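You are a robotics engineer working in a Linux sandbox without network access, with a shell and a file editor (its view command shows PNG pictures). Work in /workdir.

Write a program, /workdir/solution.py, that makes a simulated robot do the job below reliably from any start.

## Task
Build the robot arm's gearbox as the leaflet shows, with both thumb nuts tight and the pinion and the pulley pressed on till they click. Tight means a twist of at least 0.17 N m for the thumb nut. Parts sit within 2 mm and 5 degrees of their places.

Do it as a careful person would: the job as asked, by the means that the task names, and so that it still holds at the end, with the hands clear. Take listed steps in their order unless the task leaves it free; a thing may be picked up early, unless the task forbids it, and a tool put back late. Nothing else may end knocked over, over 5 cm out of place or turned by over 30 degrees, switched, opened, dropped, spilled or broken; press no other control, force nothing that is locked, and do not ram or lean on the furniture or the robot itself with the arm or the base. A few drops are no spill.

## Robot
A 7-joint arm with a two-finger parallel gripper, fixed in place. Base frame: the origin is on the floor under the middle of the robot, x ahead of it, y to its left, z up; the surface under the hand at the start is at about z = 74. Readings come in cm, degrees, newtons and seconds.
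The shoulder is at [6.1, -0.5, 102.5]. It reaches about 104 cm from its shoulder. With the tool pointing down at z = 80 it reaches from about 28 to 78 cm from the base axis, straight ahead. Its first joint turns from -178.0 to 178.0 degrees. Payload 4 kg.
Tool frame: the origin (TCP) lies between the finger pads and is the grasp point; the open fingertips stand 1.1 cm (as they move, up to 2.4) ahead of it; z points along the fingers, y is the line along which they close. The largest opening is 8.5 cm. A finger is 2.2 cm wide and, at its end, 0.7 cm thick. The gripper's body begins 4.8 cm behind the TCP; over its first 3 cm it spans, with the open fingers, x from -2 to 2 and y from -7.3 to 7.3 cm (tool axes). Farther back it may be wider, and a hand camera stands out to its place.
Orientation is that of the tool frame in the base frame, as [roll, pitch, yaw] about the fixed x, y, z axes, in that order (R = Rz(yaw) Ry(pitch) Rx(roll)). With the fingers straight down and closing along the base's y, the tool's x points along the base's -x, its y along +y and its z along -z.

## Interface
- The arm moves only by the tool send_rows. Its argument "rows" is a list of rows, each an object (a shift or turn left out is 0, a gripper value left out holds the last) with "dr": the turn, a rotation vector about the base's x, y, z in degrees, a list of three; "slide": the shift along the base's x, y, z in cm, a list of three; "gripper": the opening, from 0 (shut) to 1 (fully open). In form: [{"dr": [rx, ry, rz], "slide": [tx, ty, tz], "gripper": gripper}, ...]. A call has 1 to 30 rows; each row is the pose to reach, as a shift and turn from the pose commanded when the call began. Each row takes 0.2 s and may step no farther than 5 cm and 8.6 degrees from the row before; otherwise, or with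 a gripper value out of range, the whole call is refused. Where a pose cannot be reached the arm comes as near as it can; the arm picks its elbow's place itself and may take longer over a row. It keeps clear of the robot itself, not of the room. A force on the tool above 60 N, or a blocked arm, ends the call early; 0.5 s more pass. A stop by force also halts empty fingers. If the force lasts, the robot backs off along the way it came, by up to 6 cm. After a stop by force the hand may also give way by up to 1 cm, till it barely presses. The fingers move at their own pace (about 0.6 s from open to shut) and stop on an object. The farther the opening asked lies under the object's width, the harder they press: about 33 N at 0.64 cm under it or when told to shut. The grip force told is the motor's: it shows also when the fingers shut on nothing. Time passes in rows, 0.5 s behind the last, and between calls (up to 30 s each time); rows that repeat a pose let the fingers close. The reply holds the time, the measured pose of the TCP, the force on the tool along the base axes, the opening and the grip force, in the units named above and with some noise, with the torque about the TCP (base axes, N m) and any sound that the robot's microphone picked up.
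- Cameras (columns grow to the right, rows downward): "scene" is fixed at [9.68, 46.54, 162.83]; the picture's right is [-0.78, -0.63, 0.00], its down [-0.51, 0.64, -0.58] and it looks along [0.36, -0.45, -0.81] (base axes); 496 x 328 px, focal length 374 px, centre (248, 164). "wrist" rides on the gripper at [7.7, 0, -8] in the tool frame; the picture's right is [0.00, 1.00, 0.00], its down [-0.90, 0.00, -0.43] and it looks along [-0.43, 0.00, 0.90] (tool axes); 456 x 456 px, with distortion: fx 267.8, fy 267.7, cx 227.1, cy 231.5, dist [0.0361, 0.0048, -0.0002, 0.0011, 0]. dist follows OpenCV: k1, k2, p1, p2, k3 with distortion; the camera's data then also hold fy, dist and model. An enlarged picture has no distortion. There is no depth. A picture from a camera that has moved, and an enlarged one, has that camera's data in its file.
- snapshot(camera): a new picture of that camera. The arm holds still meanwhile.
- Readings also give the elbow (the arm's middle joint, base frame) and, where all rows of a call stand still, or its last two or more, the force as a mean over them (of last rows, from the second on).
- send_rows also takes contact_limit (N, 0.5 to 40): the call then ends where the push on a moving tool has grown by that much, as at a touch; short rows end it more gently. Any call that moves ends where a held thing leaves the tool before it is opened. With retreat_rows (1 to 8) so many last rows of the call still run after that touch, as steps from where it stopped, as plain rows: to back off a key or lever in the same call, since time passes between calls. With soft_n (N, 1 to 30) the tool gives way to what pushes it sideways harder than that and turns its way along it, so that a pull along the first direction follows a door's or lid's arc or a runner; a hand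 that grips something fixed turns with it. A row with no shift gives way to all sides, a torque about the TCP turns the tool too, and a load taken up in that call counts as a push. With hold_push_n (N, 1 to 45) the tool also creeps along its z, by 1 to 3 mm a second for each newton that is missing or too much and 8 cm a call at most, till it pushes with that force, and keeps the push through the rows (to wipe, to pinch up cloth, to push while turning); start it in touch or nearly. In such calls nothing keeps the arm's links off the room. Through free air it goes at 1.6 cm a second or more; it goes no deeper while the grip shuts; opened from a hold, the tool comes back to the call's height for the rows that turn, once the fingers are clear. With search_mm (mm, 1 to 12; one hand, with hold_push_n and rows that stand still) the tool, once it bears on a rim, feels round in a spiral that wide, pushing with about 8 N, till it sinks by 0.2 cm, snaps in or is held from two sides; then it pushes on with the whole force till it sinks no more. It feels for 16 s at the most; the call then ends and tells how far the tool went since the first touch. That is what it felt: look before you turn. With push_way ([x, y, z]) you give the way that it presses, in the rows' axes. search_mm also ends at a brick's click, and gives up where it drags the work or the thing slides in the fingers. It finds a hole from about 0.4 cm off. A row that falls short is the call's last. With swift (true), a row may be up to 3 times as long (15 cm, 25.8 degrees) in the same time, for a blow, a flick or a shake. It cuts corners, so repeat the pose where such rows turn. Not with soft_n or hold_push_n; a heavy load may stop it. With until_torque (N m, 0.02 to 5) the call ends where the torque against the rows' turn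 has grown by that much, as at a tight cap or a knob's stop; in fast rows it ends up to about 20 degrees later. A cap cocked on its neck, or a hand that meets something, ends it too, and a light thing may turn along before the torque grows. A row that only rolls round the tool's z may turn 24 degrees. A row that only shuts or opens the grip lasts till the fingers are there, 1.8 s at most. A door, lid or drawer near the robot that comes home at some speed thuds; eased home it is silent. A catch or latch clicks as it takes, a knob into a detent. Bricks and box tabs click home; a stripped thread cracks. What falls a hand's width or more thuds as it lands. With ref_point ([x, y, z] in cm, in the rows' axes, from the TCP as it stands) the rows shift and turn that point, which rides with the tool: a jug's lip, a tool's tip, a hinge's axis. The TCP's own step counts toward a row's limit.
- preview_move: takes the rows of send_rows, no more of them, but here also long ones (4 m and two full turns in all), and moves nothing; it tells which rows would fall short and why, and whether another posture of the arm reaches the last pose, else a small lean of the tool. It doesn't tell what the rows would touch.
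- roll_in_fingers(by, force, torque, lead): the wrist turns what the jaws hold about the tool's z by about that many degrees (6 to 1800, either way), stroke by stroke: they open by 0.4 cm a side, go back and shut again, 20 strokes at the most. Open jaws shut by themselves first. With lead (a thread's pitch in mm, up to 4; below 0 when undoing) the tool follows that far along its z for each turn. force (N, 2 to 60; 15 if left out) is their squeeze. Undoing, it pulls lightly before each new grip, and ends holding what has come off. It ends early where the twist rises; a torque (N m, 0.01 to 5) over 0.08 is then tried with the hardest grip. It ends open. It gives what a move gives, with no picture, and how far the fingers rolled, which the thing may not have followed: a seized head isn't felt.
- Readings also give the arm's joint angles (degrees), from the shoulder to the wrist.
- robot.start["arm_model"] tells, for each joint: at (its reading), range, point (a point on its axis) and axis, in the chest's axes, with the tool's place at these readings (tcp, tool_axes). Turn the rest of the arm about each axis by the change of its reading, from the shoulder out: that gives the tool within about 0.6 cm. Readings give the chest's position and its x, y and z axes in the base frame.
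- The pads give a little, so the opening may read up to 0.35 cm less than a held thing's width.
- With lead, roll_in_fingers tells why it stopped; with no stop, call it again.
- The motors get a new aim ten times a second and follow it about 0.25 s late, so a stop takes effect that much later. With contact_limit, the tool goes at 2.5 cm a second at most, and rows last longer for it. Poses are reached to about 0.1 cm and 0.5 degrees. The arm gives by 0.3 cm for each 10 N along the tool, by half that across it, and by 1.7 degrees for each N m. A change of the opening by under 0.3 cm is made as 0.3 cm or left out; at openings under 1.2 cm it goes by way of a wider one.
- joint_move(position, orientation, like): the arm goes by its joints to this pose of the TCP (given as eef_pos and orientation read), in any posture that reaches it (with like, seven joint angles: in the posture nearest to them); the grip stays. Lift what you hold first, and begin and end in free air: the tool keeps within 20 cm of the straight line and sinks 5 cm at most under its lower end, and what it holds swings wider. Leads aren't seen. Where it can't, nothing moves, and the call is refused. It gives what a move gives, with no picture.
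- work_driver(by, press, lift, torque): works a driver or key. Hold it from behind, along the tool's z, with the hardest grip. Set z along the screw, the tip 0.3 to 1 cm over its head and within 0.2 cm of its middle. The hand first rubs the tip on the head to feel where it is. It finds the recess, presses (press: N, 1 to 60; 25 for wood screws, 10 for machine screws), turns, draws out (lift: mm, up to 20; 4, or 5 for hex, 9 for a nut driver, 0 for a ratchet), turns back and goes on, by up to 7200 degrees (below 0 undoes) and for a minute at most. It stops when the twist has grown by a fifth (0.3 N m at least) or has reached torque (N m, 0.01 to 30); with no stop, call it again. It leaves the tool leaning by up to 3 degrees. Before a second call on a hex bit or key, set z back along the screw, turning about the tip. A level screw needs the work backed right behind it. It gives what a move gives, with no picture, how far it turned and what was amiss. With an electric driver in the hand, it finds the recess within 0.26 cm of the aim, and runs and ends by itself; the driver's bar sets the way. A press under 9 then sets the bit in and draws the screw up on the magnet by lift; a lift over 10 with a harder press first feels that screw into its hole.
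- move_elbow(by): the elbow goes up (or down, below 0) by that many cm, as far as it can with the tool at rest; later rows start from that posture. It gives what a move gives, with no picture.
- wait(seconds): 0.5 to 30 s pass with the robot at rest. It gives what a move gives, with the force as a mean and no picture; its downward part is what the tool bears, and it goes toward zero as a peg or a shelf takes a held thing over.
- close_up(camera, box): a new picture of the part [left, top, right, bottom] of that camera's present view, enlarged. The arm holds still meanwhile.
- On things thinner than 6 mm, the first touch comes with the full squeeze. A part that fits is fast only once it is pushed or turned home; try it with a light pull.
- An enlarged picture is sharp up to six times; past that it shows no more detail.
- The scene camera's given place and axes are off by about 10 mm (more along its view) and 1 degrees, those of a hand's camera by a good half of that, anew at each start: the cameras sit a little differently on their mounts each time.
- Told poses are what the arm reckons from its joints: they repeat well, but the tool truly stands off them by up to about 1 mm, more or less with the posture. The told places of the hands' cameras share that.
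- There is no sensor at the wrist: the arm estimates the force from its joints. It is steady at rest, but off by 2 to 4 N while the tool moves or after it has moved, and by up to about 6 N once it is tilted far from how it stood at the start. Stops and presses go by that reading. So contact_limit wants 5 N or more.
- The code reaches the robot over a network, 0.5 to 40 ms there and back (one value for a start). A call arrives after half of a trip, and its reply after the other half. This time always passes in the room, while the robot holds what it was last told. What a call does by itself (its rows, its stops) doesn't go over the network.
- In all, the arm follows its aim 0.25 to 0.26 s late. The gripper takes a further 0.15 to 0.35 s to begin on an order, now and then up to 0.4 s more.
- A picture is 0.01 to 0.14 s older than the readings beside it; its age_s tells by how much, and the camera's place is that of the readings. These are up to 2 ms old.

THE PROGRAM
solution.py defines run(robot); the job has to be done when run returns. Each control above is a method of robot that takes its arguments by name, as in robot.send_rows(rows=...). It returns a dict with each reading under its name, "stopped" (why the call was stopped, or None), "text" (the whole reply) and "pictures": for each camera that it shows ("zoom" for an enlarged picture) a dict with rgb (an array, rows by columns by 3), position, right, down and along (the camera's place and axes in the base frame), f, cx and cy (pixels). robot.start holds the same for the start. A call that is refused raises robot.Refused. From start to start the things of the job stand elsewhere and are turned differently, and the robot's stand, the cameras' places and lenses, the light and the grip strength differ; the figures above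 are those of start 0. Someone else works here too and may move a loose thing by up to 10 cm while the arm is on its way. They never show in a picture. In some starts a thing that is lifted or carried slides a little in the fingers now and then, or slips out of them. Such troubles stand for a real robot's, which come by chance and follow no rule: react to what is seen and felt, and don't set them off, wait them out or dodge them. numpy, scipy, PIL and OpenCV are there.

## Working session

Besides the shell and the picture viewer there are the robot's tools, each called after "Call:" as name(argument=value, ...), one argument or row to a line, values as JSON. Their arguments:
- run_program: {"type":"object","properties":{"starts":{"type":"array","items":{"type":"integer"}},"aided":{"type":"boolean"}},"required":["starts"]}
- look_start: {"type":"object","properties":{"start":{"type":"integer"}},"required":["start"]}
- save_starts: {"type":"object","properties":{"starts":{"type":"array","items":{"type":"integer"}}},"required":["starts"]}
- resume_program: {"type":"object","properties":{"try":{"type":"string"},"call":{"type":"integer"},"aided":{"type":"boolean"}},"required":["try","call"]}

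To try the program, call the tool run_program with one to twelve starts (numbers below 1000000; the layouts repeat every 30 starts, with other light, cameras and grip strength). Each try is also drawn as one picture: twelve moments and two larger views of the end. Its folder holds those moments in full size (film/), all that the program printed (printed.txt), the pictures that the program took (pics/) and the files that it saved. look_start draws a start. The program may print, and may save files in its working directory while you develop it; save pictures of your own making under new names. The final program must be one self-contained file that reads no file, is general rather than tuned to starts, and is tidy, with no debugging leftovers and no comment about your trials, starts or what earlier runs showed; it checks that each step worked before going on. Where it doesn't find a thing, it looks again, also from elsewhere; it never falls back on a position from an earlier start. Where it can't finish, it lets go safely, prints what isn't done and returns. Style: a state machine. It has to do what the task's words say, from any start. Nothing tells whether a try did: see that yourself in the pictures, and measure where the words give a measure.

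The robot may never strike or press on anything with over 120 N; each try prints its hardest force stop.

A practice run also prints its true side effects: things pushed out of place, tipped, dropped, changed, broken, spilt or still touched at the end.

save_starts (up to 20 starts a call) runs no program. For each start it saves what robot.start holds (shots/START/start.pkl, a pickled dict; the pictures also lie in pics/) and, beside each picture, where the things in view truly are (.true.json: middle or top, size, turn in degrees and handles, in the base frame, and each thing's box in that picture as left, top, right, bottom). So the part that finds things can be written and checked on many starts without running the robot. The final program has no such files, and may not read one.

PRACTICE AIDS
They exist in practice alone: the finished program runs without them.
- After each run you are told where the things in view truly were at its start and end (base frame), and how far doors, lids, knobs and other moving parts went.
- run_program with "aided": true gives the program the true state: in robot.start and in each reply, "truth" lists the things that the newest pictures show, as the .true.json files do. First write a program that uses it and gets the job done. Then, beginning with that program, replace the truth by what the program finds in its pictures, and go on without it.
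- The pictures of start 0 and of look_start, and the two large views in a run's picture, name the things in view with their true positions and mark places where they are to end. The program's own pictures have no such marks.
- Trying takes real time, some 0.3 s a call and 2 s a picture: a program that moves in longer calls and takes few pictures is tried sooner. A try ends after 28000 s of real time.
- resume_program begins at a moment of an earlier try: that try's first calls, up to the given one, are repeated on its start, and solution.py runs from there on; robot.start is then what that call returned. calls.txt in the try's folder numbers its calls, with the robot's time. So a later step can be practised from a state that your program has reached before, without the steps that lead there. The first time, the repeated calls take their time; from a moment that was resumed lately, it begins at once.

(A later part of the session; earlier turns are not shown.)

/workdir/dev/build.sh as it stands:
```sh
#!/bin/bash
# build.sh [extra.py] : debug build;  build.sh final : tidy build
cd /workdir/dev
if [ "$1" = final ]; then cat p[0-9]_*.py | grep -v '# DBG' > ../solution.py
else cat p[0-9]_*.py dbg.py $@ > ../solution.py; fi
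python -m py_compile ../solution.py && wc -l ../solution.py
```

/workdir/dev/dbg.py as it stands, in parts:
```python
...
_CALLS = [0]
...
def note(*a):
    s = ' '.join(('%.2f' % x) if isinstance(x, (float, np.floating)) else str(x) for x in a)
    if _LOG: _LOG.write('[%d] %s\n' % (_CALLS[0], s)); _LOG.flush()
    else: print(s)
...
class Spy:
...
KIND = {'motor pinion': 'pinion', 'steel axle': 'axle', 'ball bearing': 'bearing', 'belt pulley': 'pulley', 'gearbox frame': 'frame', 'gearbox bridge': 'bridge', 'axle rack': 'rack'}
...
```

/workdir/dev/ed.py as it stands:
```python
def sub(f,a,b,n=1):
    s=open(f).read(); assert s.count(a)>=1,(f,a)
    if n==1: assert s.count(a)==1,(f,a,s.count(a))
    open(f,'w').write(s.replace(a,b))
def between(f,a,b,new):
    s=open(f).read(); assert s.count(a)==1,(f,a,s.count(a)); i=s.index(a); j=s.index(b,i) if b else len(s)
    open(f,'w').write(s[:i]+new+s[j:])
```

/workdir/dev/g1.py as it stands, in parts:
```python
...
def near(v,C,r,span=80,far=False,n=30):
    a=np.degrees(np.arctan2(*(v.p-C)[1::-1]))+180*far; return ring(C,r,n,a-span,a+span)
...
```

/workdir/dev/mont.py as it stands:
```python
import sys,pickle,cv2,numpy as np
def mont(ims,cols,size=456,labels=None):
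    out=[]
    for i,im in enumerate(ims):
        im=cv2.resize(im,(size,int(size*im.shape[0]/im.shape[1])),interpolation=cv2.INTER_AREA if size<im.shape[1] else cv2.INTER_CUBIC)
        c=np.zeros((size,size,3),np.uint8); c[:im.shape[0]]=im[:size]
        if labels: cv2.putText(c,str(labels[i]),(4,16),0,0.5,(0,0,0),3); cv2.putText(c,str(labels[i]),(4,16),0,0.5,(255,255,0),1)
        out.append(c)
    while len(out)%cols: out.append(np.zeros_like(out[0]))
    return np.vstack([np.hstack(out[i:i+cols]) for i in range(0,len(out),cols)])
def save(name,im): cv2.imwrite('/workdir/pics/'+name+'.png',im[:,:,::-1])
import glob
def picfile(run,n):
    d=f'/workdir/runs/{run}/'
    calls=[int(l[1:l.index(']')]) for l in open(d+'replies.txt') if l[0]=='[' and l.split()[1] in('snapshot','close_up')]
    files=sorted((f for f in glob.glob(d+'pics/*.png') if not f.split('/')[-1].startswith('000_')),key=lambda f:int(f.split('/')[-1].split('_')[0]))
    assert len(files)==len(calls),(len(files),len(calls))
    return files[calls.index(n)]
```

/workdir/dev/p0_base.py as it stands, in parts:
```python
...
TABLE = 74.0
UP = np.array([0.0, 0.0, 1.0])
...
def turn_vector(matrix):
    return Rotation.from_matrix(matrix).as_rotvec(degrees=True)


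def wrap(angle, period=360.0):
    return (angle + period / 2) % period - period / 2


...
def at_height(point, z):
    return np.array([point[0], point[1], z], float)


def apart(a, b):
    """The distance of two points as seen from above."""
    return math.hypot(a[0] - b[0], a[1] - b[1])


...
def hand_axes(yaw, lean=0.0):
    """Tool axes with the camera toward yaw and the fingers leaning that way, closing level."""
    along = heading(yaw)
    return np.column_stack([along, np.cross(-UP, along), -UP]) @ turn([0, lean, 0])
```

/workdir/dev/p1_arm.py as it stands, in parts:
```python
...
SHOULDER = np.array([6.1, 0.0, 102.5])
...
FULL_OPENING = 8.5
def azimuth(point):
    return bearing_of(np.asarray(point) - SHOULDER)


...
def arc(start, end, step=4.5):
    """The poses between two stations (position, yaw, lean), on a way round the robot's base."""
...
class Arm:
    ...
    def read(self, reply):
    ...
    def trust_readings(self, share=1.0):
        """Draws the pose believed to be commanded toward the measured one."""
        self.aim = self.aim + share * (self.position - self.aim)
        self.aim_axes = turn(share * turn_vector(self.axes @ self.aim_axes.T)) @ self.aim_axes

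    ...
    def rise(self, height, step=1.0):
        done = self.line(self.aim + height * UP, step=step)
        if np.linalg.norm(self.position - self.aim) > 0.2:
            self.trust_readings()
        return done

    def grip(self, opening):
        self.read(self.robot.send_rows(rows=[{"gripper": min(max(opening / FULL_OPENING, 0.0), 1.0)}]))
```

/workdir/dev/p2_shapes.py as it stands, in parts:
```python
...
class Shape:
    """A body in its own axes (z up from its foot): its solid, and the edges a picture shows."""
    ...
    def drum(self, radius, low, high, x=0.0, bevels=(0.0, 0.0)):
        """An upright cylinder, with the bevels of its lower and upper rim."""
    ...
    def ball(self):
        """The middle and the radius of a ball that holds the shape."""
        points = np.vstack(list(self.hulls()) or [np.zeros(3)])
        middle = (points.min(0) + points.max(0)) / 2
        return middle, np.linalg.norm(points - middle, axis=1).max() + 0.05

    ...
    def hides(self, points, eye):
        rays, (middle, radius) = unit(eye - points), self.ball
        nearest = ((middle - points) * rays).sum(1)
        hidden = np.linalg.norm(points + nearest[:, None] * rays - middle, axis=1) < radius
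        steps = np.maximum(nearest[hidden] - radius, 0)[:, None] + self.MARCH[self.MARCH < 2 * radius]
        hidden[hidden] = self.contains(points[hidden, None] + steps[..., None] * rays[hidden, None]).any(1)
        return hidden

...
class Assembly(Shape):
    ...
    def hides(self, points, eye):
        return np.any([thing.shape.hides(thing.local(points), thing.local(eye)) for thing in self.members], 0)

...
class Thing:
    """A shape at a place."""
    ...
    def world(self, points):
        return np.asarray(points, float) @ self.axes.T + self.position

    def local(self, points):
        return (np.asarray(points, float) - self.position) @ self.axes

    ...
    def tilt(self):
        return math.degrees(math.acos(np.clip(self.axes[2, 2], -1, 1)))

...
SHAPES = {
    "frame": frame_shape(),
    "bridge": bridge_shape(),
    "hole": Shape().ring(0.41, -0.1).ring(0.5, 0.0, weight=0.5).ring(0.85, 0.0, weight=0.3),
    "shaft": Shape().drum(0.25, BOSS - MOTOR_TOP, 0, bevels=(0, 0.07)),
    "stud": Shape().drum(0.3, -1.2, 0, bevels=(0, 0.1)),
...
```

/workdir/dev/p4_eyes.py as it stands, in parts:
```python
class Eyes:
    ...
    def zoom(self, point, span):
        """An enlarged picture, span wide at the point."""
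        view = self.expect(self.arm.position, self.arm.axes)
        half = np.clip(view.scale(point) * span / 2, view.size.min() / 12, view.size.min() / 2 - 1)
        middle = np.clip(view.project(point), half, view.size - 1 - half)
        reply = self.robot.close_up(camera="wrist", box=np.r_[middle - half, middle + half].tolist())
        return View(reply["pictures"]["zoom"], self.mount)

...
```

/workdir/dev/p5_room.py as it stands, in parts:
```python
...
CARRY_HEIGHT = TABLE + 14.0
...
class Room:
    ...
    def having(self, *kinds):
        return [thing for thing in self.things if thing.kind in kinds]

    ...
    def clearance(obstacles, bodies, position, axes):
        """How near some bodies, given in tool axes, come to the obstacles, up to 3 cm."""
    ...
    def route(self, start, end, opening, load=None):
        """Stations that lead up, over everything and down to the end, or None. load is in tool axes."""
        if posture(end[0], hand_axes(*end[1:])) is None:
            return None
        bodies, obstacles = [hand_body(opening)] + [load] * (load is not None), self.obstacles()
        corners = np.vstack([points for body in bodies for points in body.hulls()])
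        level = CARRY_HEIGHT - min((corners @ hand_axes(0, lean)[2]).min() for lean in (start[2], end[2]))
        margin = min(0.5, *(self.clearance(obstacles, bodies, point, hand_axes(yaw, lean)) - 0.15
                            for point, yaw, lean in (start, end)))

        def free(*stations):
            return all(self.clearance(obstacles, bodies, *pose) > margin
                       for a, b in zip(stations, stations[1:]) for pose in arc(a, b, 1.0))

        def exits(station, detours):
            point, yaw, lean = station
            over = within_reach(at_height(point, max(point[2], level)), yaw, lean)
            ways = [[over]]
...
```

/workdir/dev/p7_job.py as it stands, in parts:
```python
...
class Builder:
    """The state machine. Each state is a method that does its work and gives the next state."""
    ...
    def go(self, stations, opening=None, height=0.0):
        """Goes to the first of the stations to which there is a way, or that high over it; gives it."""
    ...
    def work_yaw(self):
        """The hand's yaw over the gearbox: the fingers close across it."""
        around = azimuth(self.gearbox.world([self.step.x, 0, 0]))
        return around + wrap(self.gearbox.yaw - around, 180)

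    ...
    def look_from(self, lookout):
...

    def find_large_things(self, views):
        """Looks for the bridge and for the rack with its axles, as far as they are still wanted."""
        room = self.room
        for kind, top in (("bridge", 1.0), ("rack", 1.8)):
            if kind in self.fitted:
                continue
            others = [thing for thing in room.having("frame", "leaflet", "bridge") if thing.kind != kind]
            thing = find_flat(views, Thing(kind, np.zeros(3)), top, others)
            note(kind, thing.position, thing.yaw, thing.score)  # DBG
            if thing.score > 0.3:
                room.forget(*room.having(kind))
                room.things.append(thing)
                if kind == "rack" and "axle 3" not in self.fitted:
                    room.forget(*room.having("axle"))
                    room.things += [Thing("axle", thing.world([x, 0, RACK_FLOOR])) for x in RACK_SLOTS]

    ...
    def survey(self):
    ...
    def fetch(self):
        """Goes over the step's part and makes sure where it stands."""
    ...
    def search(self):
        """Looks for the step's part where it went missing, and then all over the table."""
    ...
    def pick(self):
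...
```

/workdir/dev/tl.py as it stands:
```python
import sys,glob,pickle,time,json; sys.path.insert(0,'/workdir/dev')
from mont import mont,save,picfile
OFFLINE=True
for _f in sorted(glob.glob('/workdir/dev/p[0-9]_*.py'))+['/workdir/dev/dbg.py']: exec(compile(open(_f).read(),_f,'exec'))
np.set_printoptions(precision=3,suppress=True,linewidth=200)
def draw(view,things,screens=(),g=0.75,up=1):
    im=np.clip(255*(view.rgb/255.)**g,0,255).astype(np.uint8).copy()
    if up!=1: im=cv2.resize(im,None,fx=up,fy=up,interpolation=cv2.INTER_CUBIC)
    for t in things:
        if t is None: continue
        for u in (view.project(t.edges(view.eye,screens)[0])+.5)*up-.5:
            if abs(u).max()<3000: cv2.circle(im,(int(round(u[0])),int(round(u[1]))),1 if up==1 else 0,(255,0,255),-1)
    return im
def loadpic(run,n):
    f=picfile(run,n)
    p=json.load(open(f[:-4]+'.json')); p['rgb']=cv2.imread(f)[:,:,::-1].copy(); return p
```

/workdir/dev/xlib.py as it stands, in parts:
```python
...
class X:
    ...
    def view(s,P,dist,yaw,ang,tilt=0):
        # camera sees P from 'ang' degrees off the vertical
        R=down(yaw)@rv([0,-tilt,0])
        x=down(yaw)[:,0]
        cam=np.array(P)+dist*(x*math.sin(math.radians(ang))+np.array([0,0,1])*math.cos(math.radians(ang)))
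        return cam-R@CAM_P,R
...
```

```bash
cd /workdir; python - <<'E'
import json,numpy as np
for s in range(20):
    T={}
    for c in('scene','wrist'):
        for t in json.load(open(f'shots/{s}/pics/000_{c}.true.json'))['things']: T[(t['name'],tuple(t['centre']))]=t
    b=[t for t in T.values() if 'bridge' in t['name']]; f=[t for t in T.values() if 'frame' in t['name']]
    far=max(T.values(),key=lambda t:np.hypot(t['centre'][0]-6.1,t['centre'][1])); near=min(T.values(),key=lambda t:np.hypot(t['centre'][0]-6.1,t['centre'][1]))
    d=lambda t:round(float(np.hypot(t['centre'][0]-6.1,t['centre'][1])),1)
    print(s,[(t['centre'][:2],t['yaw'],d(t)) for t in b],'frame',[(t['centre'][:2],t['yaw']) for t in f],'far',far['name'],d(far),'near',near['name'],d(near))
E
```

```text
0 [([68.3, -0.6], -84.0, 62.2)] frame [([52.5, 3.0], -90.0)] far motor pinion 70.4 near long spacer 34.6
1 [([68.7, -3.5], -66.0, 62.7)] frame [([52.5, -2.0], -90.0)] far double gear 78.4 near motor pinion 32.1
2 [([65.3, 35.8], -89.0, 69.2)] frame [([43.4, 35.0], 172.0)] far motor pinion 80.5 near long spacer 27.1
3 [([77.1, 25.5], 93.0, 75.4)] frame [([57.5, 13.0], -90.0)] far double gear 85.2 near steel axle 36.8
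4 [([72.6, 6.6], -91.0, 66.8)] frame [([56.9, 3.8], -2.0)] far motor pinion 83.8 near thumb nut 40.9
5 [([71.9, 15.0], -92.0, 67.5)] frame [([48.0, 20.6], 159.0)] far ball bearing 77.7 near long spacer 40.4
6 [([66.0, 18.0], -90.0, 62.5)] frame [([45.9, 18.4], -89.0)] far motor pinion 74.6 near gearbox frame 43.8
7 [([69.2, 3.2], -85.0, 63.2)] frame [([52.5, 8.0], -90.0)] far output gear 70.1 near pillar 32.7
8 [([62.3, 13.5], -95.0, 57.8)] frame [([48.4, 35.3], 176.0)] far motor pinion 68.8 near ball bearing 30.2
9 [([64.2, 14.5], -92.0, 59.9)] frame [([52.5, 13.0], -90.0)] far output gear 73.6 near short spacer 32.6
10 [([71.0, 8.0], -90.0, 65.4)] frame [([60.2, 8.5], 89.0)] far output gear 86.1 near short spacer 34.2
11 [([70.9, 0.8], -85.0, 64.8)] frame [([49.9, 12.8], -19.0)] far output gear 75.3 near thumb nut 35.9
12 [([69.1, 18.0], 0.0, 65.5)] frame [([55.1, 5.2], 176.0)] far ball bearing 77.8 near short spacer 41.4
13 [([66.8, -9.7], -115.0, 61.5)] frame [([51.5, 1.5], -94.0)] far pillar 76.0 near long spacer 42.4
14 [([65.7, 19.6], -90.0, 62.7)] frame [([47.7, 15.2], 126.0)] far double gear 81.8 near long spacer 31.0
15 [([69.8, 14.7], -94.0, 65.4)] frame [([45.3, 8.4], -166.0)] far double gear 88.9 near long spacer 37.7
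16 [([72.8, 8.5], -79.0, 67.2)] frame [([59.7, 9.2], 75.0)] far ball bearing 79.9 near short spacer 38.5
17 [([53.9, -21.0], 106.0, 52.2)] frame [([43.5, 10.9], 171.0)] far output gear 75.0 near steel axle 31.3
18 [([66.7, 24.8], -96.0, 65.5)] frame [([57.5, 23.0], -90.0)] far short spacer 78.1 near long spacer 43.1
19 [([71.3, 13.1], -90.0, 66.5)] frame [([57.5, 18.0], -90.0)] far output gear 73.4 near double gear 38.9
```

```bash
cd /workdir/runs; for r in 015_*; do awk '/-- check/{s=""; for(i=4;i<=NF;i++) s=s" "$i} /\] check /{print s"|"$3"|"$4"|"$5"|"$6}' $r/log.txt; done | sort | awk -F'|' '{k=$1; a[k]=a[k]" "$4"/"$5; p[k]=p[k]" "$2; t[k]=t[k]" "$3} END{for(k in a) print k": "a[k]"\n        proud"p[k]"  tilt"t[k]}'; grep -h "\] box" 015*/log.txt | awk '{print $NF}' | sort -n | head -5 | tr '\n' ' ';  grep -h "\] peg" 015*/log.txt | awk '{print $NF}' | sort -n | head -8 | tr '\n' ' '
```

```text
 spacer on axle 3:  0.81/1.10 0.72/0.98 0.74/1.01 0.79/1.08 0.77/1.05 0.80/1.09 0.76/1.05
        proud -0.01 -0.01 -0.03 -0.03 -0.05 -0.05 -0.06  tilt 0.10 0.30 0.17 0.17 0.13 0.19 0.14
 output gear:  0.33/0.83 0.37/0.92 0.37/0.93 0.37/0.92 0.41/1.02 0.42/1.05 0.35/0.88
        proud -0.01 -0.01 -0.04 -0.06 -0.09 0.00 0.07  tilt 0.45 0.67 0.52 0.51 0.55 0.44 0.38
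 gear on axle 1:  0.41/1.02 0.45/1.13 0.41/1.02 0.42/1.05 0.42/1.04 0.46/1.15 0.41/1.02
        proud -0.01 -0.02 -0.02 -0.05 0.00 0.01 0.03  tilt 0.16 0.07 0.09 0.09 0.21 0.09 0.47
 pinion:  0.45/0.99 0.42/0.93 0.38/0.86 0.43/0.97 0.41/0.91 0.42/0.93 0.40/0.88
        proud 0.01 0.03 0.04 0.04 0.04 0.04 0.05  tilt 1.70 1.37 0.57 0.69 0.74 1.14 0.88
 pillar 1:  0.57/0.71 0.78/0.98 0.67/0.83 0.84/1.05 0.80/1.01 0.76/0.94 0.69/0.86
        proud -0.01 -0.06 -0.06 -0.08 -0.09 -0.11 -0.12  tilt 0.48 0.10 0.16 0.13 0.09 0.12 0.07
 gear on axle 2:  0.44/1.11 0.39/0.97 0.46/1.14 0.39/0.98 0.42/1.04 0.40/0.99 0.38/0.94
        proud -0.08 -0.12 0.02 0.03 0.05 0.07 0.08  tilt 0.53 0.29 0.22 0.18 0.71 0.44 0.42
 pillar 2:  0.72/0.90 0.77/0.96 0.71/0.89 0.72/0.90 0.63/0.79 0.63/0.79 0.64/0.80
        proud -0.02 -0.07 -0.09 -0.10 -0.10 -0.11 0.08  tilt 0.32 0.14 0.12 0.14 0.28 0.12 0.42
 axle 1:  0.63/1.01 0.84/0.93 0.69/1.03 0.70/0.97 0.63/1.01 0.89/1.01 0.55/0.83
        proud -0.01 -0.02 -0.03 -0.06 0.00 0.03 0.04  tilt 0.00 0.09 0.24 0.42 0.51 0.50 0.15
 bridge:  0.65/0.92 0.76/1.08 0.73/1.04 0.68/0.97 0.63/0.90 0.63/0.91
        proud -0.00 -0.03 -0.04 0.00 0.02 0.02  tilt 1.31 0.89 0.34 1.71 0.63 1.23
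 axle 2:  0.70/1.13 0.85/0.93 0.59/0.91 0.68/0.96 0.71/0.98 0.89/1.00 0.59/0.89
        proud -0.00 -0.00 -0.02 -0.05 -0.08 0.02 0.02  tilt 0.17 0.17 0.18 0.20 0.45 0.32 0.42
 thumb nut 1:  0.49/0.82 0.45/0.75 0.41/0.68 0.47/0.79 0.42/0.69 0.46/0.77
        proud -0.02 -0.04 -0.04 -0.05 -0.10 0.02  tilt 1.44 0.22 1.42 2.17 1.66 0.89
 spacer on axle 1:  0.74/0.95 0.76/0.90 0.83/1.00 0.72/0.93 0.63/0.65 0.70/0.90 0.74/0.93
        proud -0.01 -0.02 -0.02 -0.02 -0.10 0.01 0.02  tilt 0.16 0.01 0.27 0.36 0.49 0.09 0.19
 pulley:  0.70/1.00 0.70/1.00 0.72/1.03 0.75/1.07
        proud 0.06 0.07 0.08 0.11  tilt 0.18 0.22 0.18 0.12
 axle 3:  0.73/1.15 0.68/0.97 0.83/0.93 0.67/0.91 0.60/0.93 0.88/1.00 0.59/0.90
        proud -0.01 -0.02 -0.03 -0.03 0.00 0.01 0.02  tilt 0.10 0.28 0.15 0.42 0.12 0.46 0.33
 thumb nut 2:  0.48/0.79 0.45/0.76 0.48/0.81 0.45/0.74 0.43/0.72 0.43/0.71
        proud -0.01 -0.02 -0.02 -0.08 0.01 0.03  tilt 0.44 0.58 0.97 1.36 0.62 0.83
 spacer on axle 2:  0.76/0.97 0.74/0.95 0.84/1.07 0.71/0.91 0.75/0.97 0.81/1.03 0.72/0.93
        proud -0.02 0.01 0.02 0.02 0.04 0.06 0.07  tilt 0.44 0.42 0.29 0.34 0.16 0.32 0.33
 bearing:  0.84/0.77 0.79/0.42 0.81/0.35 0.84/0.64 0.83/0.90 0.82/0.61
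        proud -0.04 -0.04 -0.06 -0.06 -0.06 -0.07  tilt 0.08 0.22 0.15 0.34 0.44 0.13
0.26 0.27 0.29 0.32 0.33 0.37 0.38 0.39 0.40 0.41 0.45 0.46 0.47 
```

```bash
cd /workdir/dev; python - <<'E'
exec(open('ed.py').read())
sub('p5_room.py','''        margin = min(0.5, *(self.clearance(obstacles, bodies, point, hand_axes(yaw, lean)) - 0.15
                            for point, yaw, lean in (start, end)))
''','''        gaps = [self.clearance(obstacles, bodies, point, hand_axes(yaw, lean)) for point, yaw, lean in (start, end)]
        margin = min(0.5, min(gaps) - 0.15)
        if gaps[1] < 0.05:
            return None
''')
sub('p7_job.py','''    def find_large_things(self''','''    def views_of(self, point, span):
        """Enlarged pictures of a point from three sides."""
        eyes, stands, views = self.eyes, [], []
        for way, lean in itertools.product(range(-150, 151, 30), (0, 20, 40)):
            axes = hand_axes(azimuth(point) + way, lean)
            eye = point - 25 * axes @ eyes.tilt[:, 2]
            hidden = any(thing.shape.hides(thing.local([point + 0.5 * UP]), thing.local(eye))[0]
                         for thing in self.room.having("frame", "leaflet"))
            stands.append((eye, 20 * hidden + abs(way) / 100, (eye - axes @ eyes.place, azimuth(point) + way, lean)))
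        for _ in range(3):
            others = [view.eye for view in views] or [point]
            stands.sort(key=lambda stand: stand[1] - min(12, *(apart(stand[0], other) for other in others)))
            self.go([station for _, _, station in stands], FULL_OPENING)
            views.append(eyes.zoom(point, span))
        return views

    def find_large_things(self''')
E
cat > x3.py <<'E'

# ---- experiment: natural resting poses of dropped parts
import pickle
def run(robot):
    robot = Spy(robot); b = Builder(robot); arm = b.arm; out = []
    rng = np.random.default_rng(int(abs(robot.start['eef_pos'][0]) * 100))
    b.survey()
    global STEPS
    steps = list(STEPS); seen = set()
    for step in steps:
        STEPS = [step]
        try:
            parts = [t for t in b.room.having(step.kind)]
            if not parts: continue
            if b.fetch() != b.pick: continue
            b.pick()
            yaw, lean = b.work_yaw(), arm.lean
            end = (at_height(b.gearbox.world([step.x, 0, 0]), CARRY_HEIGHT) - hand_axes(yaw, lean) @ b.load.position, yaw, lean)
            route = b.room.route(arm.station, end, arm.width, b.load)
            if not route: route = [(arm.aim + 8 * UP, arm.yaw, arm.lean)]
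            poses, start = [], arm.station
            for e in route:
                if np.linalg.norm(e[0] - start[0]) > .5:
                    poses += arc(start, e); start = (e[0], azimuth(e[0]) + wrap(e[1] - azimuth(e[0])), e[2])
            k = int(rng.integers(1, len(poses))) if len(poses) > 1 else 0
            poses = poses[:k + 4][:30]
            rows = [dict(slide=(p - arm.aim).tolist(), dr=turn_vector(a @ arm.aim_axes.T).tolist(), **({'gripper': min(1, (arm.width + 2) / 8.5)} if i >= k - 2 else {})) for i, (p, a) in enumerate(poses)]
            arm.read(robot.send_rows(rows=rows)); arm.trust_readings(); b.load = None
            at = poses[min(k, len(poses) - 1)][0]
            robot.wait(seconds=3)
            known = [t.middle for t in b.room.having(step.kind)] + [o['t']['centre'] for o in out if o['kind'] == step.kind]
            t = None
            for aside in (0, 25, -25):
                b.look_from((azimuth(at) + aside, np.clip(apart(at, SHOULDER) - 4, 34, 58), 16))
                c = [t for t in robot.truth if KIND.get(t['name'], t['name']) == step.kind and all(np.linalg.norm(np.array(t['centre']) - p) > 1.0 for p in known)]
                if c: t = min(c, key=lambda t: apart(t['centre'], at)); break
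            note('DROP', step.kind, at, t and (t['centre'], t['tilt'], t['yaw'], b.gearbox.local(t['centre']).round(1)))
            if not t: continue
            p = np.array(t['centre']) + rng.normal(0, .3, 3)
            views = b.views_of(p, 2 * SHAPES[step.kind].ball[1] + 5)
            c = [u for u in robot.truth if u['name'] == t['name']]
            if c: t = min(c, key=lambda u: apart(u['centre'], t['centre']))
            out.append(dict(kind=step.kind, t=t, truth=robot.truth, calls=_CALLS[0], mount=b.eyes.mount, box=(b.gearbox.position, b.gearbox.axes),
                            views=[dict(rgb=v.rgb, f=v.focal[0], cx=v.centre[0], cy=v.centre[1], position=v.told_eye, right=v.told_axes[:, 0], down=v.told_axes[:, 1], along=v.told_axes[:, 2]) for v in views]))
            r = SHAPES[step.kind].ball[1]
            b.room.things.append(Thing('unknown', at_height(t['centre'], TABLE), shape=Shape().drum(min(r, 3), 0, t['foot_top_z'][1] - TABLE)))
            pickle.dump(out, open('drops.pkl', 'wb'))
        except (Trouble, robot.Refused) as e:
            note('TROUBLE', step.kind, e); arm.trust_readings(); arm.grip(8.5); b.load = None; arm.rise(3)
        except Exception:
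            note(traceback.format_exc()); break
E
./build.sh x3.py
```

```text
1742 ../solution.py
```

Call:
run_program(
  starts=[9,11,13,17],
  aided=true,
)

```text
start 9: the program ran to its end; ended at 500 s after 334 calls; force stops 0; side effects: none; picture: runs/016_start9/film.png
truly, at the start (base frame, cm): gearbox frame middle [52.5, 13.0, 80.0], turned -90.0 degrees; steel axle middle [49.2, -6.2, 77.3], turned -94.0 degrees; steel axle middle [48.9, -10.6, 77.3], turned -94.0 degrees; steel axle middle [48.6, -15.0, 77.3], turned -94.0 degrees; double gear middle [51.3, 32.5, 75.1], turned 86.0 degrees; double gear middle [39.3, 11.2, 75.1], turned 119.0 degrees; output gear middle [63.4, 46.2, 76.0], turned -144.0 degrees; short spacer middle [37.3, -9.5, 74.6], turned 145.0 degrees; short spacer middle [44.7, 4.8, 74.6], turned 74.0 degrees; long spacer middle [60.6, -0.2, 75.2], turned 166.0 degrees; pillar middle [66.1, -1.1, 75.8], turned 20.0 degrees; pillar middle [73.4, 6.8, 75.8], turned -1.0 degrees; gearbox bridge middle [64.2, 14.5, 74.5], turned -92.0 degrees; ball bearing middle [66.5, 39.0, 74.5], turned -4.0 degrees; motor pinion middle [47.8, 41.3, 74.7], turned -39.0 degrees; thumb nut middle [77.9, -11.8, 74.7], turned 168.0 degrees
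truly, at the end (base frame, cm): gearbox frame middle [52.5, 13.0, 80.0], turned -90.0 degrees; steel axle middle [50.9, -1.3, 76.9], turned -36.0 degrees; steel axle middle [48.9, -10.6, 77.3], turned -78.0 degrees; steel axle middle [56.0, -9.2, 74.4], turned -82.0 degrees; double gear middle [62.7, 17.3, 76.1], turned 133.0 degrees; double gear middle [39.4, 11.9, 75.1], turned 122.0 degrees; output gear middle [68.0, 48.9, 75.6], turned 34.0 degrees; short spacer middle [41.4, -6.6, 74.6], turned 175.0 degrees; short spacer middle [43.6, 8.2, 74.7], turned 126.0 degrees; long spacer middle [58.6, 7.2, 74.7], turned -126.0 degrees; pillar middle [66.3, -1.1, 75.8], turned 24.0 degrees; pillar middle [73.5, 6.8, 75.8], turned -2.0 degrees; gearbox bridge middle [64.2, 14.5, 74.5], turned -92.0 degrees; ball bearing middle [66.2, 39.9, 74.5], turned -4.0 degrees; motor pinion middle [48.4, 41.5, 74.7], turned -36.0 degrees; thumb nut middle [81.4, -12.9, 74.7], turned -35.0 degrees

start 11: the program ran to its end; ended at 396 s after 289 calls; force stops 0; side effects: none; picture: runs/016_start11/film.png
truly, at the start (base frame, cm): gearbox frame middle [49.9, 12.8, 80.0], turned -19.0 degrees; steel axle middle [53.3, 0.6, 77.3], turned -97.0 degrees; steel axle middle [52.8, -3.8, 77.3], turned -97.0 degrees; steel axle middle [52.3, -8.1, 77.3], turned -97.0 degrees; double gear middle [48.3, 25.5, 75.1], turned 21.0 degrees; double gear middle [72.7, 30.7, 75.1], turned -19.0 degrees; output gear middle [68.7, 41.8, 76.0], turned -169.0 degrees; short spacer middle [65.2, 2.3, 74.6], turned -30.0 degrees; short spacer middle [45.7, -19.0, 74.6], turned 83.0 degrees; long spacer middle [61.6, -2.1, 75.2], turned -55.0 degrees; pillar middle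 [66.0, 18.8, 75.8], turned -122.0 degrees; pillar middle [62.5, -13.8, 75.8], turned 162.0 degrees; gearbox bridge middle [70.9, 0.8, 74.5], turned -85.0 degrees; ball bearing middle [72.9, 22.3, 74.5], turned -119.0 degrees; motor pinion middle [64.8, 27.5, 74.7], turned 101.0 degrees; thumb nut middle [42.0, -1.7, 74.7], turned -50.0 degrees
truly, at the end (base frame, cm): gearbox frame middle [49.9, 12.8, 80.0], turned -19.0 degrees; steel axle middle [42.5, -2.9, 74.4], turned 158.0 degrees; steel axle middle [50.5, 2.7, 74.4], turned 120.0 degrees; double gear middle [55.8, 24.9, 76.5], turned -58.0 degrees; double gear middle [72.6, 28.4, 75.6], turned -54.0 degrees; output gear middle [68.7, 41.8, 76.0], turned -169.0 degrees; long spacer middle [57.5, 9.3, 80.9], turned -132.0 degrees; pillar middle [64.8, 23.6, 74.8], turned 161.0 degrees; pillar middle [62.5, -13.8, 75.8], turned 162.0 degrees; gearbox bridge middle [70.9, 0.8, 74.5], turned -85.0 degrees; ball bearing middle [70.8, 24.5, 74.5], turned -121.0 degrees; motor pinion middle [48.7, 19.8, 75.1], turned -157.0 degrees; thumb nut middle [77.4, 14.5, 74.7], turned 23.0 degrees; belt pulley middle [56.4, 24.6, 74.7], turned -144.0 degrees; axle rack middle [52.8, -3.8, 74.9], turned -97.0 degrees; gearbox leaflet middle [91.4, 9.8, 87.3], turned -89.0 degrees

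start 13: the program ran to its end; ended at 553 s after 350 calls; force stops 0; side effects: none; picture: runs/016_start13/film.png
truly, at the start (base frame, cm): gearbox frame middle [51.5, 1.5, 80.0], turned -94.0 degrees; steel axle middle [51.8, -14.1, 77.3], turned -105.0 degrees; steel axle middle [50.7, -18.3, 77.3], turned -105.0 degrees; steel axle middle [49.5, -22.6, 77.3], turned -105.0 degrees; double gear middle [72.0, 20.6, 75.1], turned 10.0 degrees; double gear middle [76.4, 10.6, 75.1], turned -104.0 degrees; output gear middle [48.6, 29.5, 76.0], turned -36.0 degrees; short spacer middle [68.2, 4.5, 74.6], turned 72.0 degrees; short spacer middle [53.6, -29.0, 74.6], turned 140.0 degrees; long spacer middle [43.2, -20.6, 75.2], turned -26.0 degrees; pillar middle [79.6, -19.2, 75.8], turned 131.0 degrees; pillar middle [77.5, -12.8, 75.8], turned -111.0 degrees; gearbox bridge middle [66.8, -9.7, 74.5], turned -115.0 degrees; ball bearing middle [56.6, 23.0, 74.5], turned -38.0 degrees; motor pinion middle [70.5, 27.5, 74.7], turned 64.0 degrees; thumb nut middle [68.5, -28.9, 74.7], turned 172.0 degrees
truly, at the end (base frame, cm): gearbox frame middle [51.5, 1.5, 80.0], turned -94.0 degrees; steel axle middle [61.8, -8.8, 74.4], turned 25.0 degrees; steel axle middle [56.7, -9.8, 74.4], turned 93.0 degrees; steel axle middle [61.8, -34.3, 74.4], turned 115.0 degrees; double gear middle [68.0, -2.4, 75.1], turned 54.0 degrees; double gear middle [71.4, 10.8, 75.1], turned -92.0 degrees; output gear middle [80.2, 4.5, 76.0], turned -169.0 degrees; short spacer middle [33.1, 0.6, 74.7], turned 47.0 degrees; long spacer middle [47.0, -14.9, 74.7], turned -30.0 degrees; pillar middle [79.9, -16.4, 74.8], turned 159.0 degrees; pillar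 middle [76.3, -14.4, 74.8], turned 178.0 degrees; gearbox bridge middle [63.3, -1.4, 75.1], turned 51.0 degrees; ball bearing middle [52.7, -0.2, 80.8], turned -141.0 degrees; motor pinion middle [57.8, 9.4, 74.7], turned 55.0 degrees; thumb nut middle [68.8, -28.9, 74.7], turned -179.0 degrees; belt pulley middle [49.9, 2.3, 81.0], turned 84.0 degrees

start 17: the program ran to its end; ended at 402 s after 289 calls; force stops 0; side effects: none; picture: runs/016_start17/film.png
truly, at the start (base frame, cm): gearbox frame middle [43.5, 10.9, 80.0], turned 171.0 degrees; steel axle middle [37.3, -2.0, 77.3], turned -68.0 degrees; steel axle middle [38.9, -6.1, 77.3], turned -68.0 degrees; steel axle middle [40.5, -10.2, 77.3], turned -68.0 degrees; double gear middle [53.4, 24.9, 75.1], turned -20.0 degrees; double gear middle [44.0, 41.0, 75.1], turned -113.0 degrees; output gear middle [59.2, 52.9, 76.0], turned -107.0 degrees; short spacer middle [57.2, 8.7, 74.6], turned 105.0 degrees; short spacer middle [50.8, 19.0, 74.6], turned -63.0 degrees; long spacer middle [68.6, -1.5, 75.2], turned -123.0 degrees; pillar middle [60.4, 23.4, 75.8], turned 35.0 degrees; pillar middle [68.3, -12.9, 75.8], turned 97.0 degrees; gearbox bridge middle [53.9, -21.0, 74.5], turned 106.0 degrees; ball bearing middle [64.7, 14.4, 74.5], turned -128.0 degrees; motor pinion middle [34.4, 22.2, 74.7], turned -118.0 degrees; thumb nut middle [64.5, -5.8, 74.7], turned -130.0 degrees
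truly, at the end (base frame, cm):
```

```bash
cd /workdir/runs; for r in 016_*; do echo "== $r"; grep -E "DROP|TROUBLE|Error" $r/log.txt | cut -c1-170 | sed -e 's/array//g'; done
```

```text
== 016_start11
[75] DROP pinion [47.71 16.34 90.7 ] ([47.8, 21.9, 75.1], 90, -104.0, ([-5.1,  7.8,  1.1]))
[92] DROP axle [50.57  8.71 93.16] ([49.5, 5.7, 74.4], 90, 105.0, ([ 2. , -6.8,  0.4]))
[109] DROP axle [52.91 -1.96 93.17] ([42.9, -3.3, 74.4], 90, 160.0, ([ -1.2, -17.5,   0.4]))
[126] DROP axle [54.4  11.31 93.18] ([49.0, 6.9, 74.4], 90, -78.0, ([ 1.1, -5.9,  0.4]))
[143] DROP double gear [48.59 20.12 91.63] ([55.8, 24.9, 76.5], 0, -58.0, ([ 1.5, 13.4,  2.5]))
[148] TROUBLE double gear row 1 steps farther than a row can; nothing moved
[161] DROP short spacer [62.54  4.79 90.73] ([65.4, 6.4, 74.7], 90, -1.0, ([16.7, -0.8,  0.7]))
[166] TROUBLE short spacer row 1 steps farther than a row can; nothing moved
[179] DROP long spacer [54.37 11.27 91.31] ([57.5, 9.3, 80.9], 90, -132.0, ([ 8.3, -0.8,  6.9]))
[196] DROP double gear [66.93 24.7  91.75] ([69.8, 25.4, 75.6], 138, -27.0, ([14.5, 18.5,  1.6]))
[199] TROUBLE double gear row 1 steps farther than a row can; nothing moved
[212] DROP short spacer [47.86 13.6  90.7 ] ([47.1, 7.6, 74.7], 90, 102.0, ([-0.9, -5.9,  0.7]))
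[219] TROUBLE output gear row 1 steps farther than a row can; nothing moved
[232] DROP pillar [66.05 18.85 92.08] ([64.8, 23.6, 74.8], 90, 161.0, ([10.4, 15.2,  0.8]))
[239] TROUBLE pillar row 1 steps farther than a row can; nothing moved
[244] TROUBLE bridge row 1 steps farther than a row can; nothing moved
[257] DROP thumb nut [42.11 13.37 91.28] ([42.8, 8.6, 74.7], 0, -54.0, ([-5.3, -6.4,  0.7]))
[278] DROP thumb nut [76.91 14.49 87.46] None
[283] TROUBLE bearing the fingers missed the bearing
[287] TROUBLE pulley the pulley is not where it was
== 016_start13
[74] DROP pinion [51.82  7.05 90.78] ([57.8, 9.4, 74.7], 180, 55.0, ([-8.3,  5.8,  0.7]))
[91] DROP axle [ 52.27 -10.5   93.22] ([55.6, -12.9, 74.4], 90, 30.0, ([14.1,  5.1,  0.4]))
[108] DROP axle [51.91 -5.27 93.17] ([52.0, -6.4, 83.1], 0, -29.0, ([7.8, 1. , 9.1]))
[125] DROP axle [ 51.3  -13.82  93.19] ([61.8, -8.8, 74.4], 90, 25.0, ([ 9.6, 11. ,  0.4]))
[143] DROP double gear [63.08  6.55 91.77] ([71.4, 10.8, 75.1], 0, -92.0, ([-10.6,  19.3,   1.1]))
[160] DROP short spacer [68.18  4.4  90.71] ([68.9, 4.1, 74.6], 0, 87.0, ([-3.7, 17.2,  0.6]))
[177] DROP long spacer [ 48.55 -11.42  91.32] ([47.0, -14.9, 74.7], 90, -30.0, ([16.7, -3.4,  0.7]))
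[194] DROP double gear [51.37  0.23 91.62] ([65.5, -0.3, 75.1], 0, 55.0, ([ 0.9, 14.1,  1.1]))
[211] DROP short spacer [52.99  0.09 90.71] ([54.1, -3.3, 80.8], 0, -118.0, ([4.6, 2.9, 6.8]))
[228] DROP output gear [52.65  4.34 91.68] ([80.2, 4.5, 76.0], 0, -169.0, ([-4.9, 28.5,  2. ]))
[245] DROP pillar [73.85 -7.54 92.21] ([76.3, -14.4, 74.8], 90, 178.0, ([14.2, 25.8,  0.8]))
[262] DROP pillar [ 77.82 -18.83  88.57] ([79.9, -16.4, 74.8], 90, 159.0, ([16. , 29.5,  0.8]))
[280] DROP bridge [54.45 -0.7  90.67] ([62.1, -1.4, 77.7], 21, 44.0, ([ 2.2, 10.8,  3.7]))
[301] DROP thumb nut [61.33 -0.61 90.88] None
[312] DROP thumb nut [ 68.46 -28.94  90.81] ([68.8, -28.9, 74.7], 0, -179.0, ([29.2, 19.3,  0.7]))
[329] DROP bearing [51.89 -1.68 90.83] ([52.7, -0.2, 80.8], 2, -142.0, ([1.6, 1.3, 6.8]))
[350] DROP pulley [51.24 -1.4  90.59] None
== 016_start17
[79] DROP pinion [42.23 17.26 90.69] None
[94] DROP axle [42.09  3.44 93.19] None
[109] DROP axle [38.94 -6.14 93.2 ] None
[124] DROP axle [41.39 -5.84 93.19] None
[139] DROP double gear [51.92 20.88 91.66] None
[141] TROUBLE short spacer the short spacer is not where it was
[158] DROP long spacer [46.65 10.19 91.39] None
[173] DROP double gear [45.92 28.71 91.67] None
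[175] TROUBLE short spacer the short spacer is not where it was
[192] DROP output gear [57.56 47.62 91.89] None
[207] DROP pillar [52.64  9.38 92.14] None
[222] DROP pillar [53.07  4.76 92.13] None
[237] DROP bridge [47.67  5.29 90.4 ] None
[252] DROP thumb nut [52.63  9.37 90.88] None
[267] DROP thumb nut [44.09  9.86 90.86] None
[282] DROP bearing [56.09 13.94 90.82] None
[287] TROUBLE pulley the fingers missed the pulley
== 016_start9
[74] DROP pinion [47.86 41.36 87.04] ([48.4, 41.5, 74.7], 0, -36.0, ([-28.4,  -4.2,   0.7]))
[91] DROP axle [51.37  0.19 93.17] ([50.9, -1.3, 76.9], 0, -36.0, ([14.4, -1.7,  2.9]))
[108] DROP axle [ 48.98 -10.56  89.66] ([48.9, -10.6, 77.3], 0, -78.0, ([23.7, -3.7,  3.3]))
[125] DROP axle [51.03 -8.46 93.15] ([56.0, -9.2, 74.4], 90, -82.0, ([22.3,  3.4,  0.4]))
[142] DROP double gear [39.35 11.18 88.  ] ([39.4, 11.9, 75.1], 0, 122.0, ([  1.2, -13.2,   1.1]))
[159] DROP short spacer [48.76  8.09 90.72] ([43.6, 8.2, 74.7], 90, 126.0, ([ 4.9, -9. ,  0.7]))
[176] DROP long spacer [55.37  5.91 91.29] ([58.6, 7.2, 74.7], 90, -126.0, ([5.9, 6. , 0.7]))
[193] DROP double gear [52.49 11.91 91.73] ([62.7, 17.3, 76.1], 0, 133.0, ([-4.2, 10.1,  2.1]))
[210] DROP short spacer [42.73 -4.86 90.65] ([41.4, -6.6, 74.6], 0, 175.0, ([ 19.7, -11.2,   0.6]))
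[227] DROP output gear [63.49 42.03 91.88] ([68.0, 48.9, 75.6], 123, 34.0, ([-35.8,  15.4,   1.6]))
[244] DROP pillar [66.11 -1.15 92.06] ([66.3, -1.1, 75.8], 0, 24.0, ([14.2, 13.7,  1.8]))
[262] DROP pillar [73.48  6.79 92.09] ([73.5, 6.8, 75.8], 0, -2.0, ([ 6.3, 20.9,  1.8]))
[268] TROUBLE bridge the hand has no way to its place
[285] DROP thumb nut [56.6  28.06 90.81] None
[296] DROP thumb nut [73.38 -9.78 91.02] ([81.4, -12.9, 74.7], 180, -35.0, ([26. , 28.8,  0.7]))
[313] DROP bearing [64.82 30.97 90.91] ([66.2, 39.9, 74.5], 0, -4.0, ([-26.8,  13.6,   0.5]))
[334] DROP pulley [66.7  30.03 90.6 ] None
```

```bash
cd /workdir/dev; sed -n '/^\[143\]/,/^\[149\]/p' ../runs/016_start11/replies.txt | cut -c1-330; sed -n '/^\[143\]/,/^\[150\]/p' ../runs/016_start11/log.txt | cut -c1-200; cat > d0.py <<'E'
from tl import *
D=[]
for r in ('016_start9','016_start11','016_start13'):
    for d in pickle.load(open(f'/workdir/runs/{r}/drops.pkl','rb')): d['run']=r; D.append(d)
if __name__=='__main__':
    print(len(D))
    S=[(i,d) for i,d in enumerate(D) if d['t']['tilt']>5 or d['t']['foot_top_z'][0]>74.3]
    save('a',mont([d['views'][0]['rgb'] for i,d in S[:28]],7,215,[f"{i} {d['kind'][:9]} {d['t']['tilt']}" for i,d in S[:28]]))
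E
python d0.py
```

```text
[143] snapshot {'camera': 'wrist'}
    taken
[144] send_rows {'rows': (7, {'slide': [13.78, 7.49, -19.09], 'dr': [-7.0, 14.36, 0.86], 'gripper': 1.0})}
    clock: 203.4 | eef_pos: [58.78, 25.86, 90.82] | orientation: [-179.9, 0.0, 26.2] | force: [-1.4, -0.4, 0.8] | moment: [0.21, -0.15, 0.24] | width: 8.53 | finger_force: 0.0 | joint angles: [53.5, 55.7, 65.0, 67.7, 131.0, -83.8, -149.7] | joints allow a turn about the tool's z of: [30.0, -350.0]
[145] close_up {'camera': 'wrist', 'box': [170.80234743654034, 172.35226321019707, 279.7639320755328, 281.3138478491896]}
    4.19 times; it has an f, cx and cy of its own
[146] send_rows {'rows': (11, {'slide': [-8.6, 2.53, -1.39], 'dr': [-2.8, -41.73, -57.46], 'gripper': 1.0})}
    clock: 206.3 | eef_pos: [52.68, 27.88, 89.84] | orientation: [179.8, -27.8, -15.5] | force: [-1.2, 1.3, 0.2] | moment: [-0.1, 0.0, 0.2] | width: 8.53 | finger_force: 0.0 | joint angles: [82.1, 90.4, 121.5, 101.1, 94.2, -93.2, -175.6] | out of reach, approached as far as the arm can: row 8 (row 8: joint 7 at its end (1 is at 
[147] close_up {'camera': 'wrist', 'box': [193.60266612326274, 169.6026342926891, 305.6742653809655, 281.6742335503918]}
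    4.07 times; it has an f, cx and cy of its own
[149] send_rows {'rows': (1, {'gripper': 1.0})}
[143] DROP double gear [48.59 20.12 91.63] ([55.8, 24.9, 76.5], 0, -58.0, array([ 1.5, 13.4,  2.5]))
[148] TROUBLE double gear row 1 steps farther than a row can; nothing moved
[152] look [-0.08  0.06  0.01] 0.89 1.14 lean 0.00
[156] grip 1.36 [-0.02  0.04  2.72] 0.77
[161] DROP short spacer [62.54  4.79 90.73] ([65.4, 6.4, 74.7], 90, -1.0, array([16.7, -0.8,  0.7]))
[166] TROUBLE short spacer row 1 steps farther than a row can; nothing moved
[170] look [-0.1   0.01 -0.01] 0.86 1.15 lean -0.20
[174] grip 1.40 [-0.09  0.04  3.31] 0.69
[179] DROP long spacer [54.37 11.27 91.31] ([57.5, 9.3, 80.9], 90, -132.0, array([ 8.3, -0.8,  6.9]))
[187] look [-0.04  0.07 -0.01] 0.42 1.06 lean 7.90
[191] grip 2.28 [-0.46  0.05  3.72] 0.43
[196] DROP double gear [66.93 24.7  91.75] ([69.8, 25.4, 75.6], 138, -27.0, array([14.5, 18.5,  1.6]))
[199] TROUBLE double gear row 1 steps farther than a row can; nothing moved
[203] look [-0.02  0.03  0.01] 0.89 1.14 lean -0.20
[207] grip 1.36 [0.04 0.04 2.7 ] 0.78
[212] DROP short spacer [47.86 13.6  90.7 ] ([47.1, 7.6, 74.7], 90, 102.0, array([-0.9, -5.9,  0.7]))
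[219] TROUBLE output gear row 1 steps farther than a row can; nothing moved
[223] look [-0.05  0.05 -0.01] 0.91 1.13 lean -0.10
[227] grip 1.64 [-0.13  0.05  4.07] 0.72
[232] DROP pillar [66.05 18.85 92.08] ([64.8, 23.6, 74.8], 90, 161.0, array([10.4, 15.2,  0.8]))
[239] TROUBLE pillar row 1 steps farther than a row can; nothing moved
[243] look [-0.12 -0.02  0.06] 0.81 1.16 lean 33.30
[244] TROUBLE bridge row 1 steps farther than a row can; nothing moved
[248] look [-0.2   0.06  0.02] 0.42 0.70 lean -16.10
[252] grip 2.20 [0.7  0.05 3.2 ] 0.26
[257] DROP thumb nut [42.11 13.37 91.28] ([42.8, 8.6, 74.7], 0, -54.0, array([-5.3, -6.4,  0.7]))
[265] look [-0.01  0.    0.01] 0.53 0.88 lean 21.90
[269] grip 2.20 [-0.89  0.01  3.02] 0.46
[278] DROP thumb nut [76.91 14.49 87.46] None
[280] look [-0.    0.02  0.02] 0.89 1.11 lean 0.10
[283] TROUBLE bearing the fingers missed the bearing
[287] look [ 0.49  0.4  -0.02] 0.24 -2.39 lean -0.00
[287] TROUBLE pulley the pulley is not where it was
37
```

```bash
cd /workdir/runs; python - <<'E'
import re,glob,numpy as np
for r in sorted(glob.glob('01[56]_*')):
    L=open(r+'/replies.txt').read().split('\n'); J=[]
    for a,b in zip(L[::2],L[1::2]):
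        m=re.search(r'joint angles: \[([^\]]*)\]',b)
        if m: J.append((int(a[1:a.index(']')]),*map(float,m[1].split(',')),'reach' in b))
    J=np.array(J); bad=J[(abs(J[:,3])>45)|(abs(J[:,5])>85)|(J[:,6]<5)]
    print(r,'j3',J[:,3].min(),J[:,3].max(),'j5',J[:,5].min(),J[:,5].max(),'j6',J[:,6].min(),J[:,6].max(),'j7',J[:,7].min(),J[:,7].max(),'short',int(J[:,8].sum()),'first bad',bad[:1].tolist())
E
sed -n '/^\[7[5-9]\]/,+1p;/^\[80\]/,+1p' 016_start11/replies.txt | grep -v -E "close_up|times" | cut -c1-300; grep -h -E "reach" 015*/replies.txt | cut -c1-520 | head -5
```

```text
015_start1 j3 -43.3 59.3 j5 -46.9 26.4 j6 16.9 87.6 j7 -175.9 114.2 short 0 first bad [[345.0, 43.5, 40.7, 56.6, 98.0, -38.1, 62.2, -175.3, 0.0]]
015_start15 j3 -49.8 96.5 j5 -51.8 28.5 j6 13.5 89.4 j7 -175.7 109.2 short 0 first bad [[22.0, -25.4, 30.9, -49.8, 107.2, 28.5, 55.1, 109.2, 0.0]]
015_start2 j3 -46.3 57.4 j5 -38.3 33.4 j6 11.6 98.2 j7 -175.4 146.5 short 0 first bad [[22.0, 17.6, 44.9, -46.3, 81.3, 33.4, 68.0, 111.1, 0.0]]
015_start3 j3 -37.7 26.7 j5 -16.6 27.7 j6 17.3 94.1 j7 -123.0 116.5 short 0 first bad []
015_start4 j3 -63.1 67.6 j5 -43.2 47.8 j6 14.4 93.4 j7 -175.8 110.6 short 0 first bad [[22.0, -22.3, 46.7, -47.8, 79.0, 35.2, 69.6, 110.6, 0.0]]
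015_start5 j3 -43.0 68.5 j5 -42.5 28.7 j6 28.2 87.1 j7 -175.5 112.3 short 0 first bad [[321.0, 44.5, 44.9, 47.0, 83.6, -34.5, 66.4, -173.6, 0.0]]
015_start6 j3 -57.4 20.9 j5 -3.8 42.9 j6 12.0 86.8 j7 -132.0 102.9 short 0 first bad [[22.0, -13.8, 40.7, -57.4, 97.3, 37.8, 63.6, 102.9, 0.0]]
015_start7 j3 -36.7 58.0 j5 -39.4 24.5 j6 16.5 87.7 j7 -174.4 115.9 short 0 first bad [[324.0, 48.9, 41.0, 48.8, 92.1, -34.5, 62.7, -170.8, 0.0]]
016_start11 j3 -48.0 153.0 j5 -37.0 166.2 j6 -117.6 88.0 j7 -175.6 124.0 short 8 first bad [[78.0, 100.6, 46.3, 60.4, 112.6, 1.8, 35.2, -85.7, 0.0]]
016_start13 j3 -59.5 82.5 j5 -70.7 63.9 j6 8.9 91.6 j7 -138.7 146.2 short 0 first bad [[22.0, -30.3, 40.4, -49.2, 91.7, 33.2, 63.4, 108.4, 0.0]]
016_start17 j3 -46.5 124.2 j5 -48.1 70.8 j6 22.1 93.3 j7 -132.2 110.9 short 1 first bad [[22.0, -17.4, 29.9, -46.5, 107.0, 26.6, 54.4, 110.9, 0.0]]
016_start9 j3 -72.6 64.5 j5 -38.9 45.1 j6 13.9 97.5 j7 -146.4 142.0 short 0 first bad [[94.0, -71.6, 40.8, -49.2, 113.5, -17.5, 37.4, 102.9, 0.0]]
[75] snapshot {'camera': 'wrist'}
    taken
[76] send_rows {'rows': (7, {'slide': [6.79, 8.84, -20.29], 'dr': [-6.57, 14.63, 6.49], 'gripper': 1.0})}
    clock: 97.1 | eef_pos: [50.81, 23.74, 89.7] | orientation: [179.9, -0.1, 28.1] | force: [0.8, -1.7, -2.3] | moment: [0.27, 0.16, 0.31] | width: 8.48 | finger_force: 0.2 | joint angles: [30.1, 34.5, 3.6, 87.1, -2.2, 58.3, 2.2] | joints allow a turn about the tool's z of: [220.0, -220.0]
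[78] send_rows {'rows': (13, {'slide': [-8.67, 2.25, -1.41], 'dr': [-1.44, -41.77, -57.48], 'gripper': 1.0})}
    clock: 100.3 | eef_pos: [42.21, 25.92, 88.37] | orientation: [-179.9, -40.2, -32.5] | force: [-1.2, 0.8, -2.9] | moment: [0.02, -0.38, 0.27] | width: 8.48 | finger_force: 0.1 | joint angles: [100.6, 46.3, 60.4, 112.6, 1.8, 35.2, -85.7] | joints allow a turn about the tool's z of: [110.0, -320.0]
[80] send_rows {'rows': (10, {'slide': [7.34, -6.42, 1.4], 'dr': [29.65, 27.59, -28.63], 'gripper': 1.0})}
    clock: 102.8 | eef_pos: [49.54, 19.53, 89.72] | orientation: [-179.8, 0.0, -62.2] | force: [-0.2, 1.8, -0.5] | moment: [-0.18, 0.07, 0.18] | width: 8.48 | finger_force: 0.1 | joint angles: [50.3, 35.4, 41.6, 94.6, -26.4, 60.0, -62.8] | joints allow a turn about the tool's z of: [140.0, -310.0]
```

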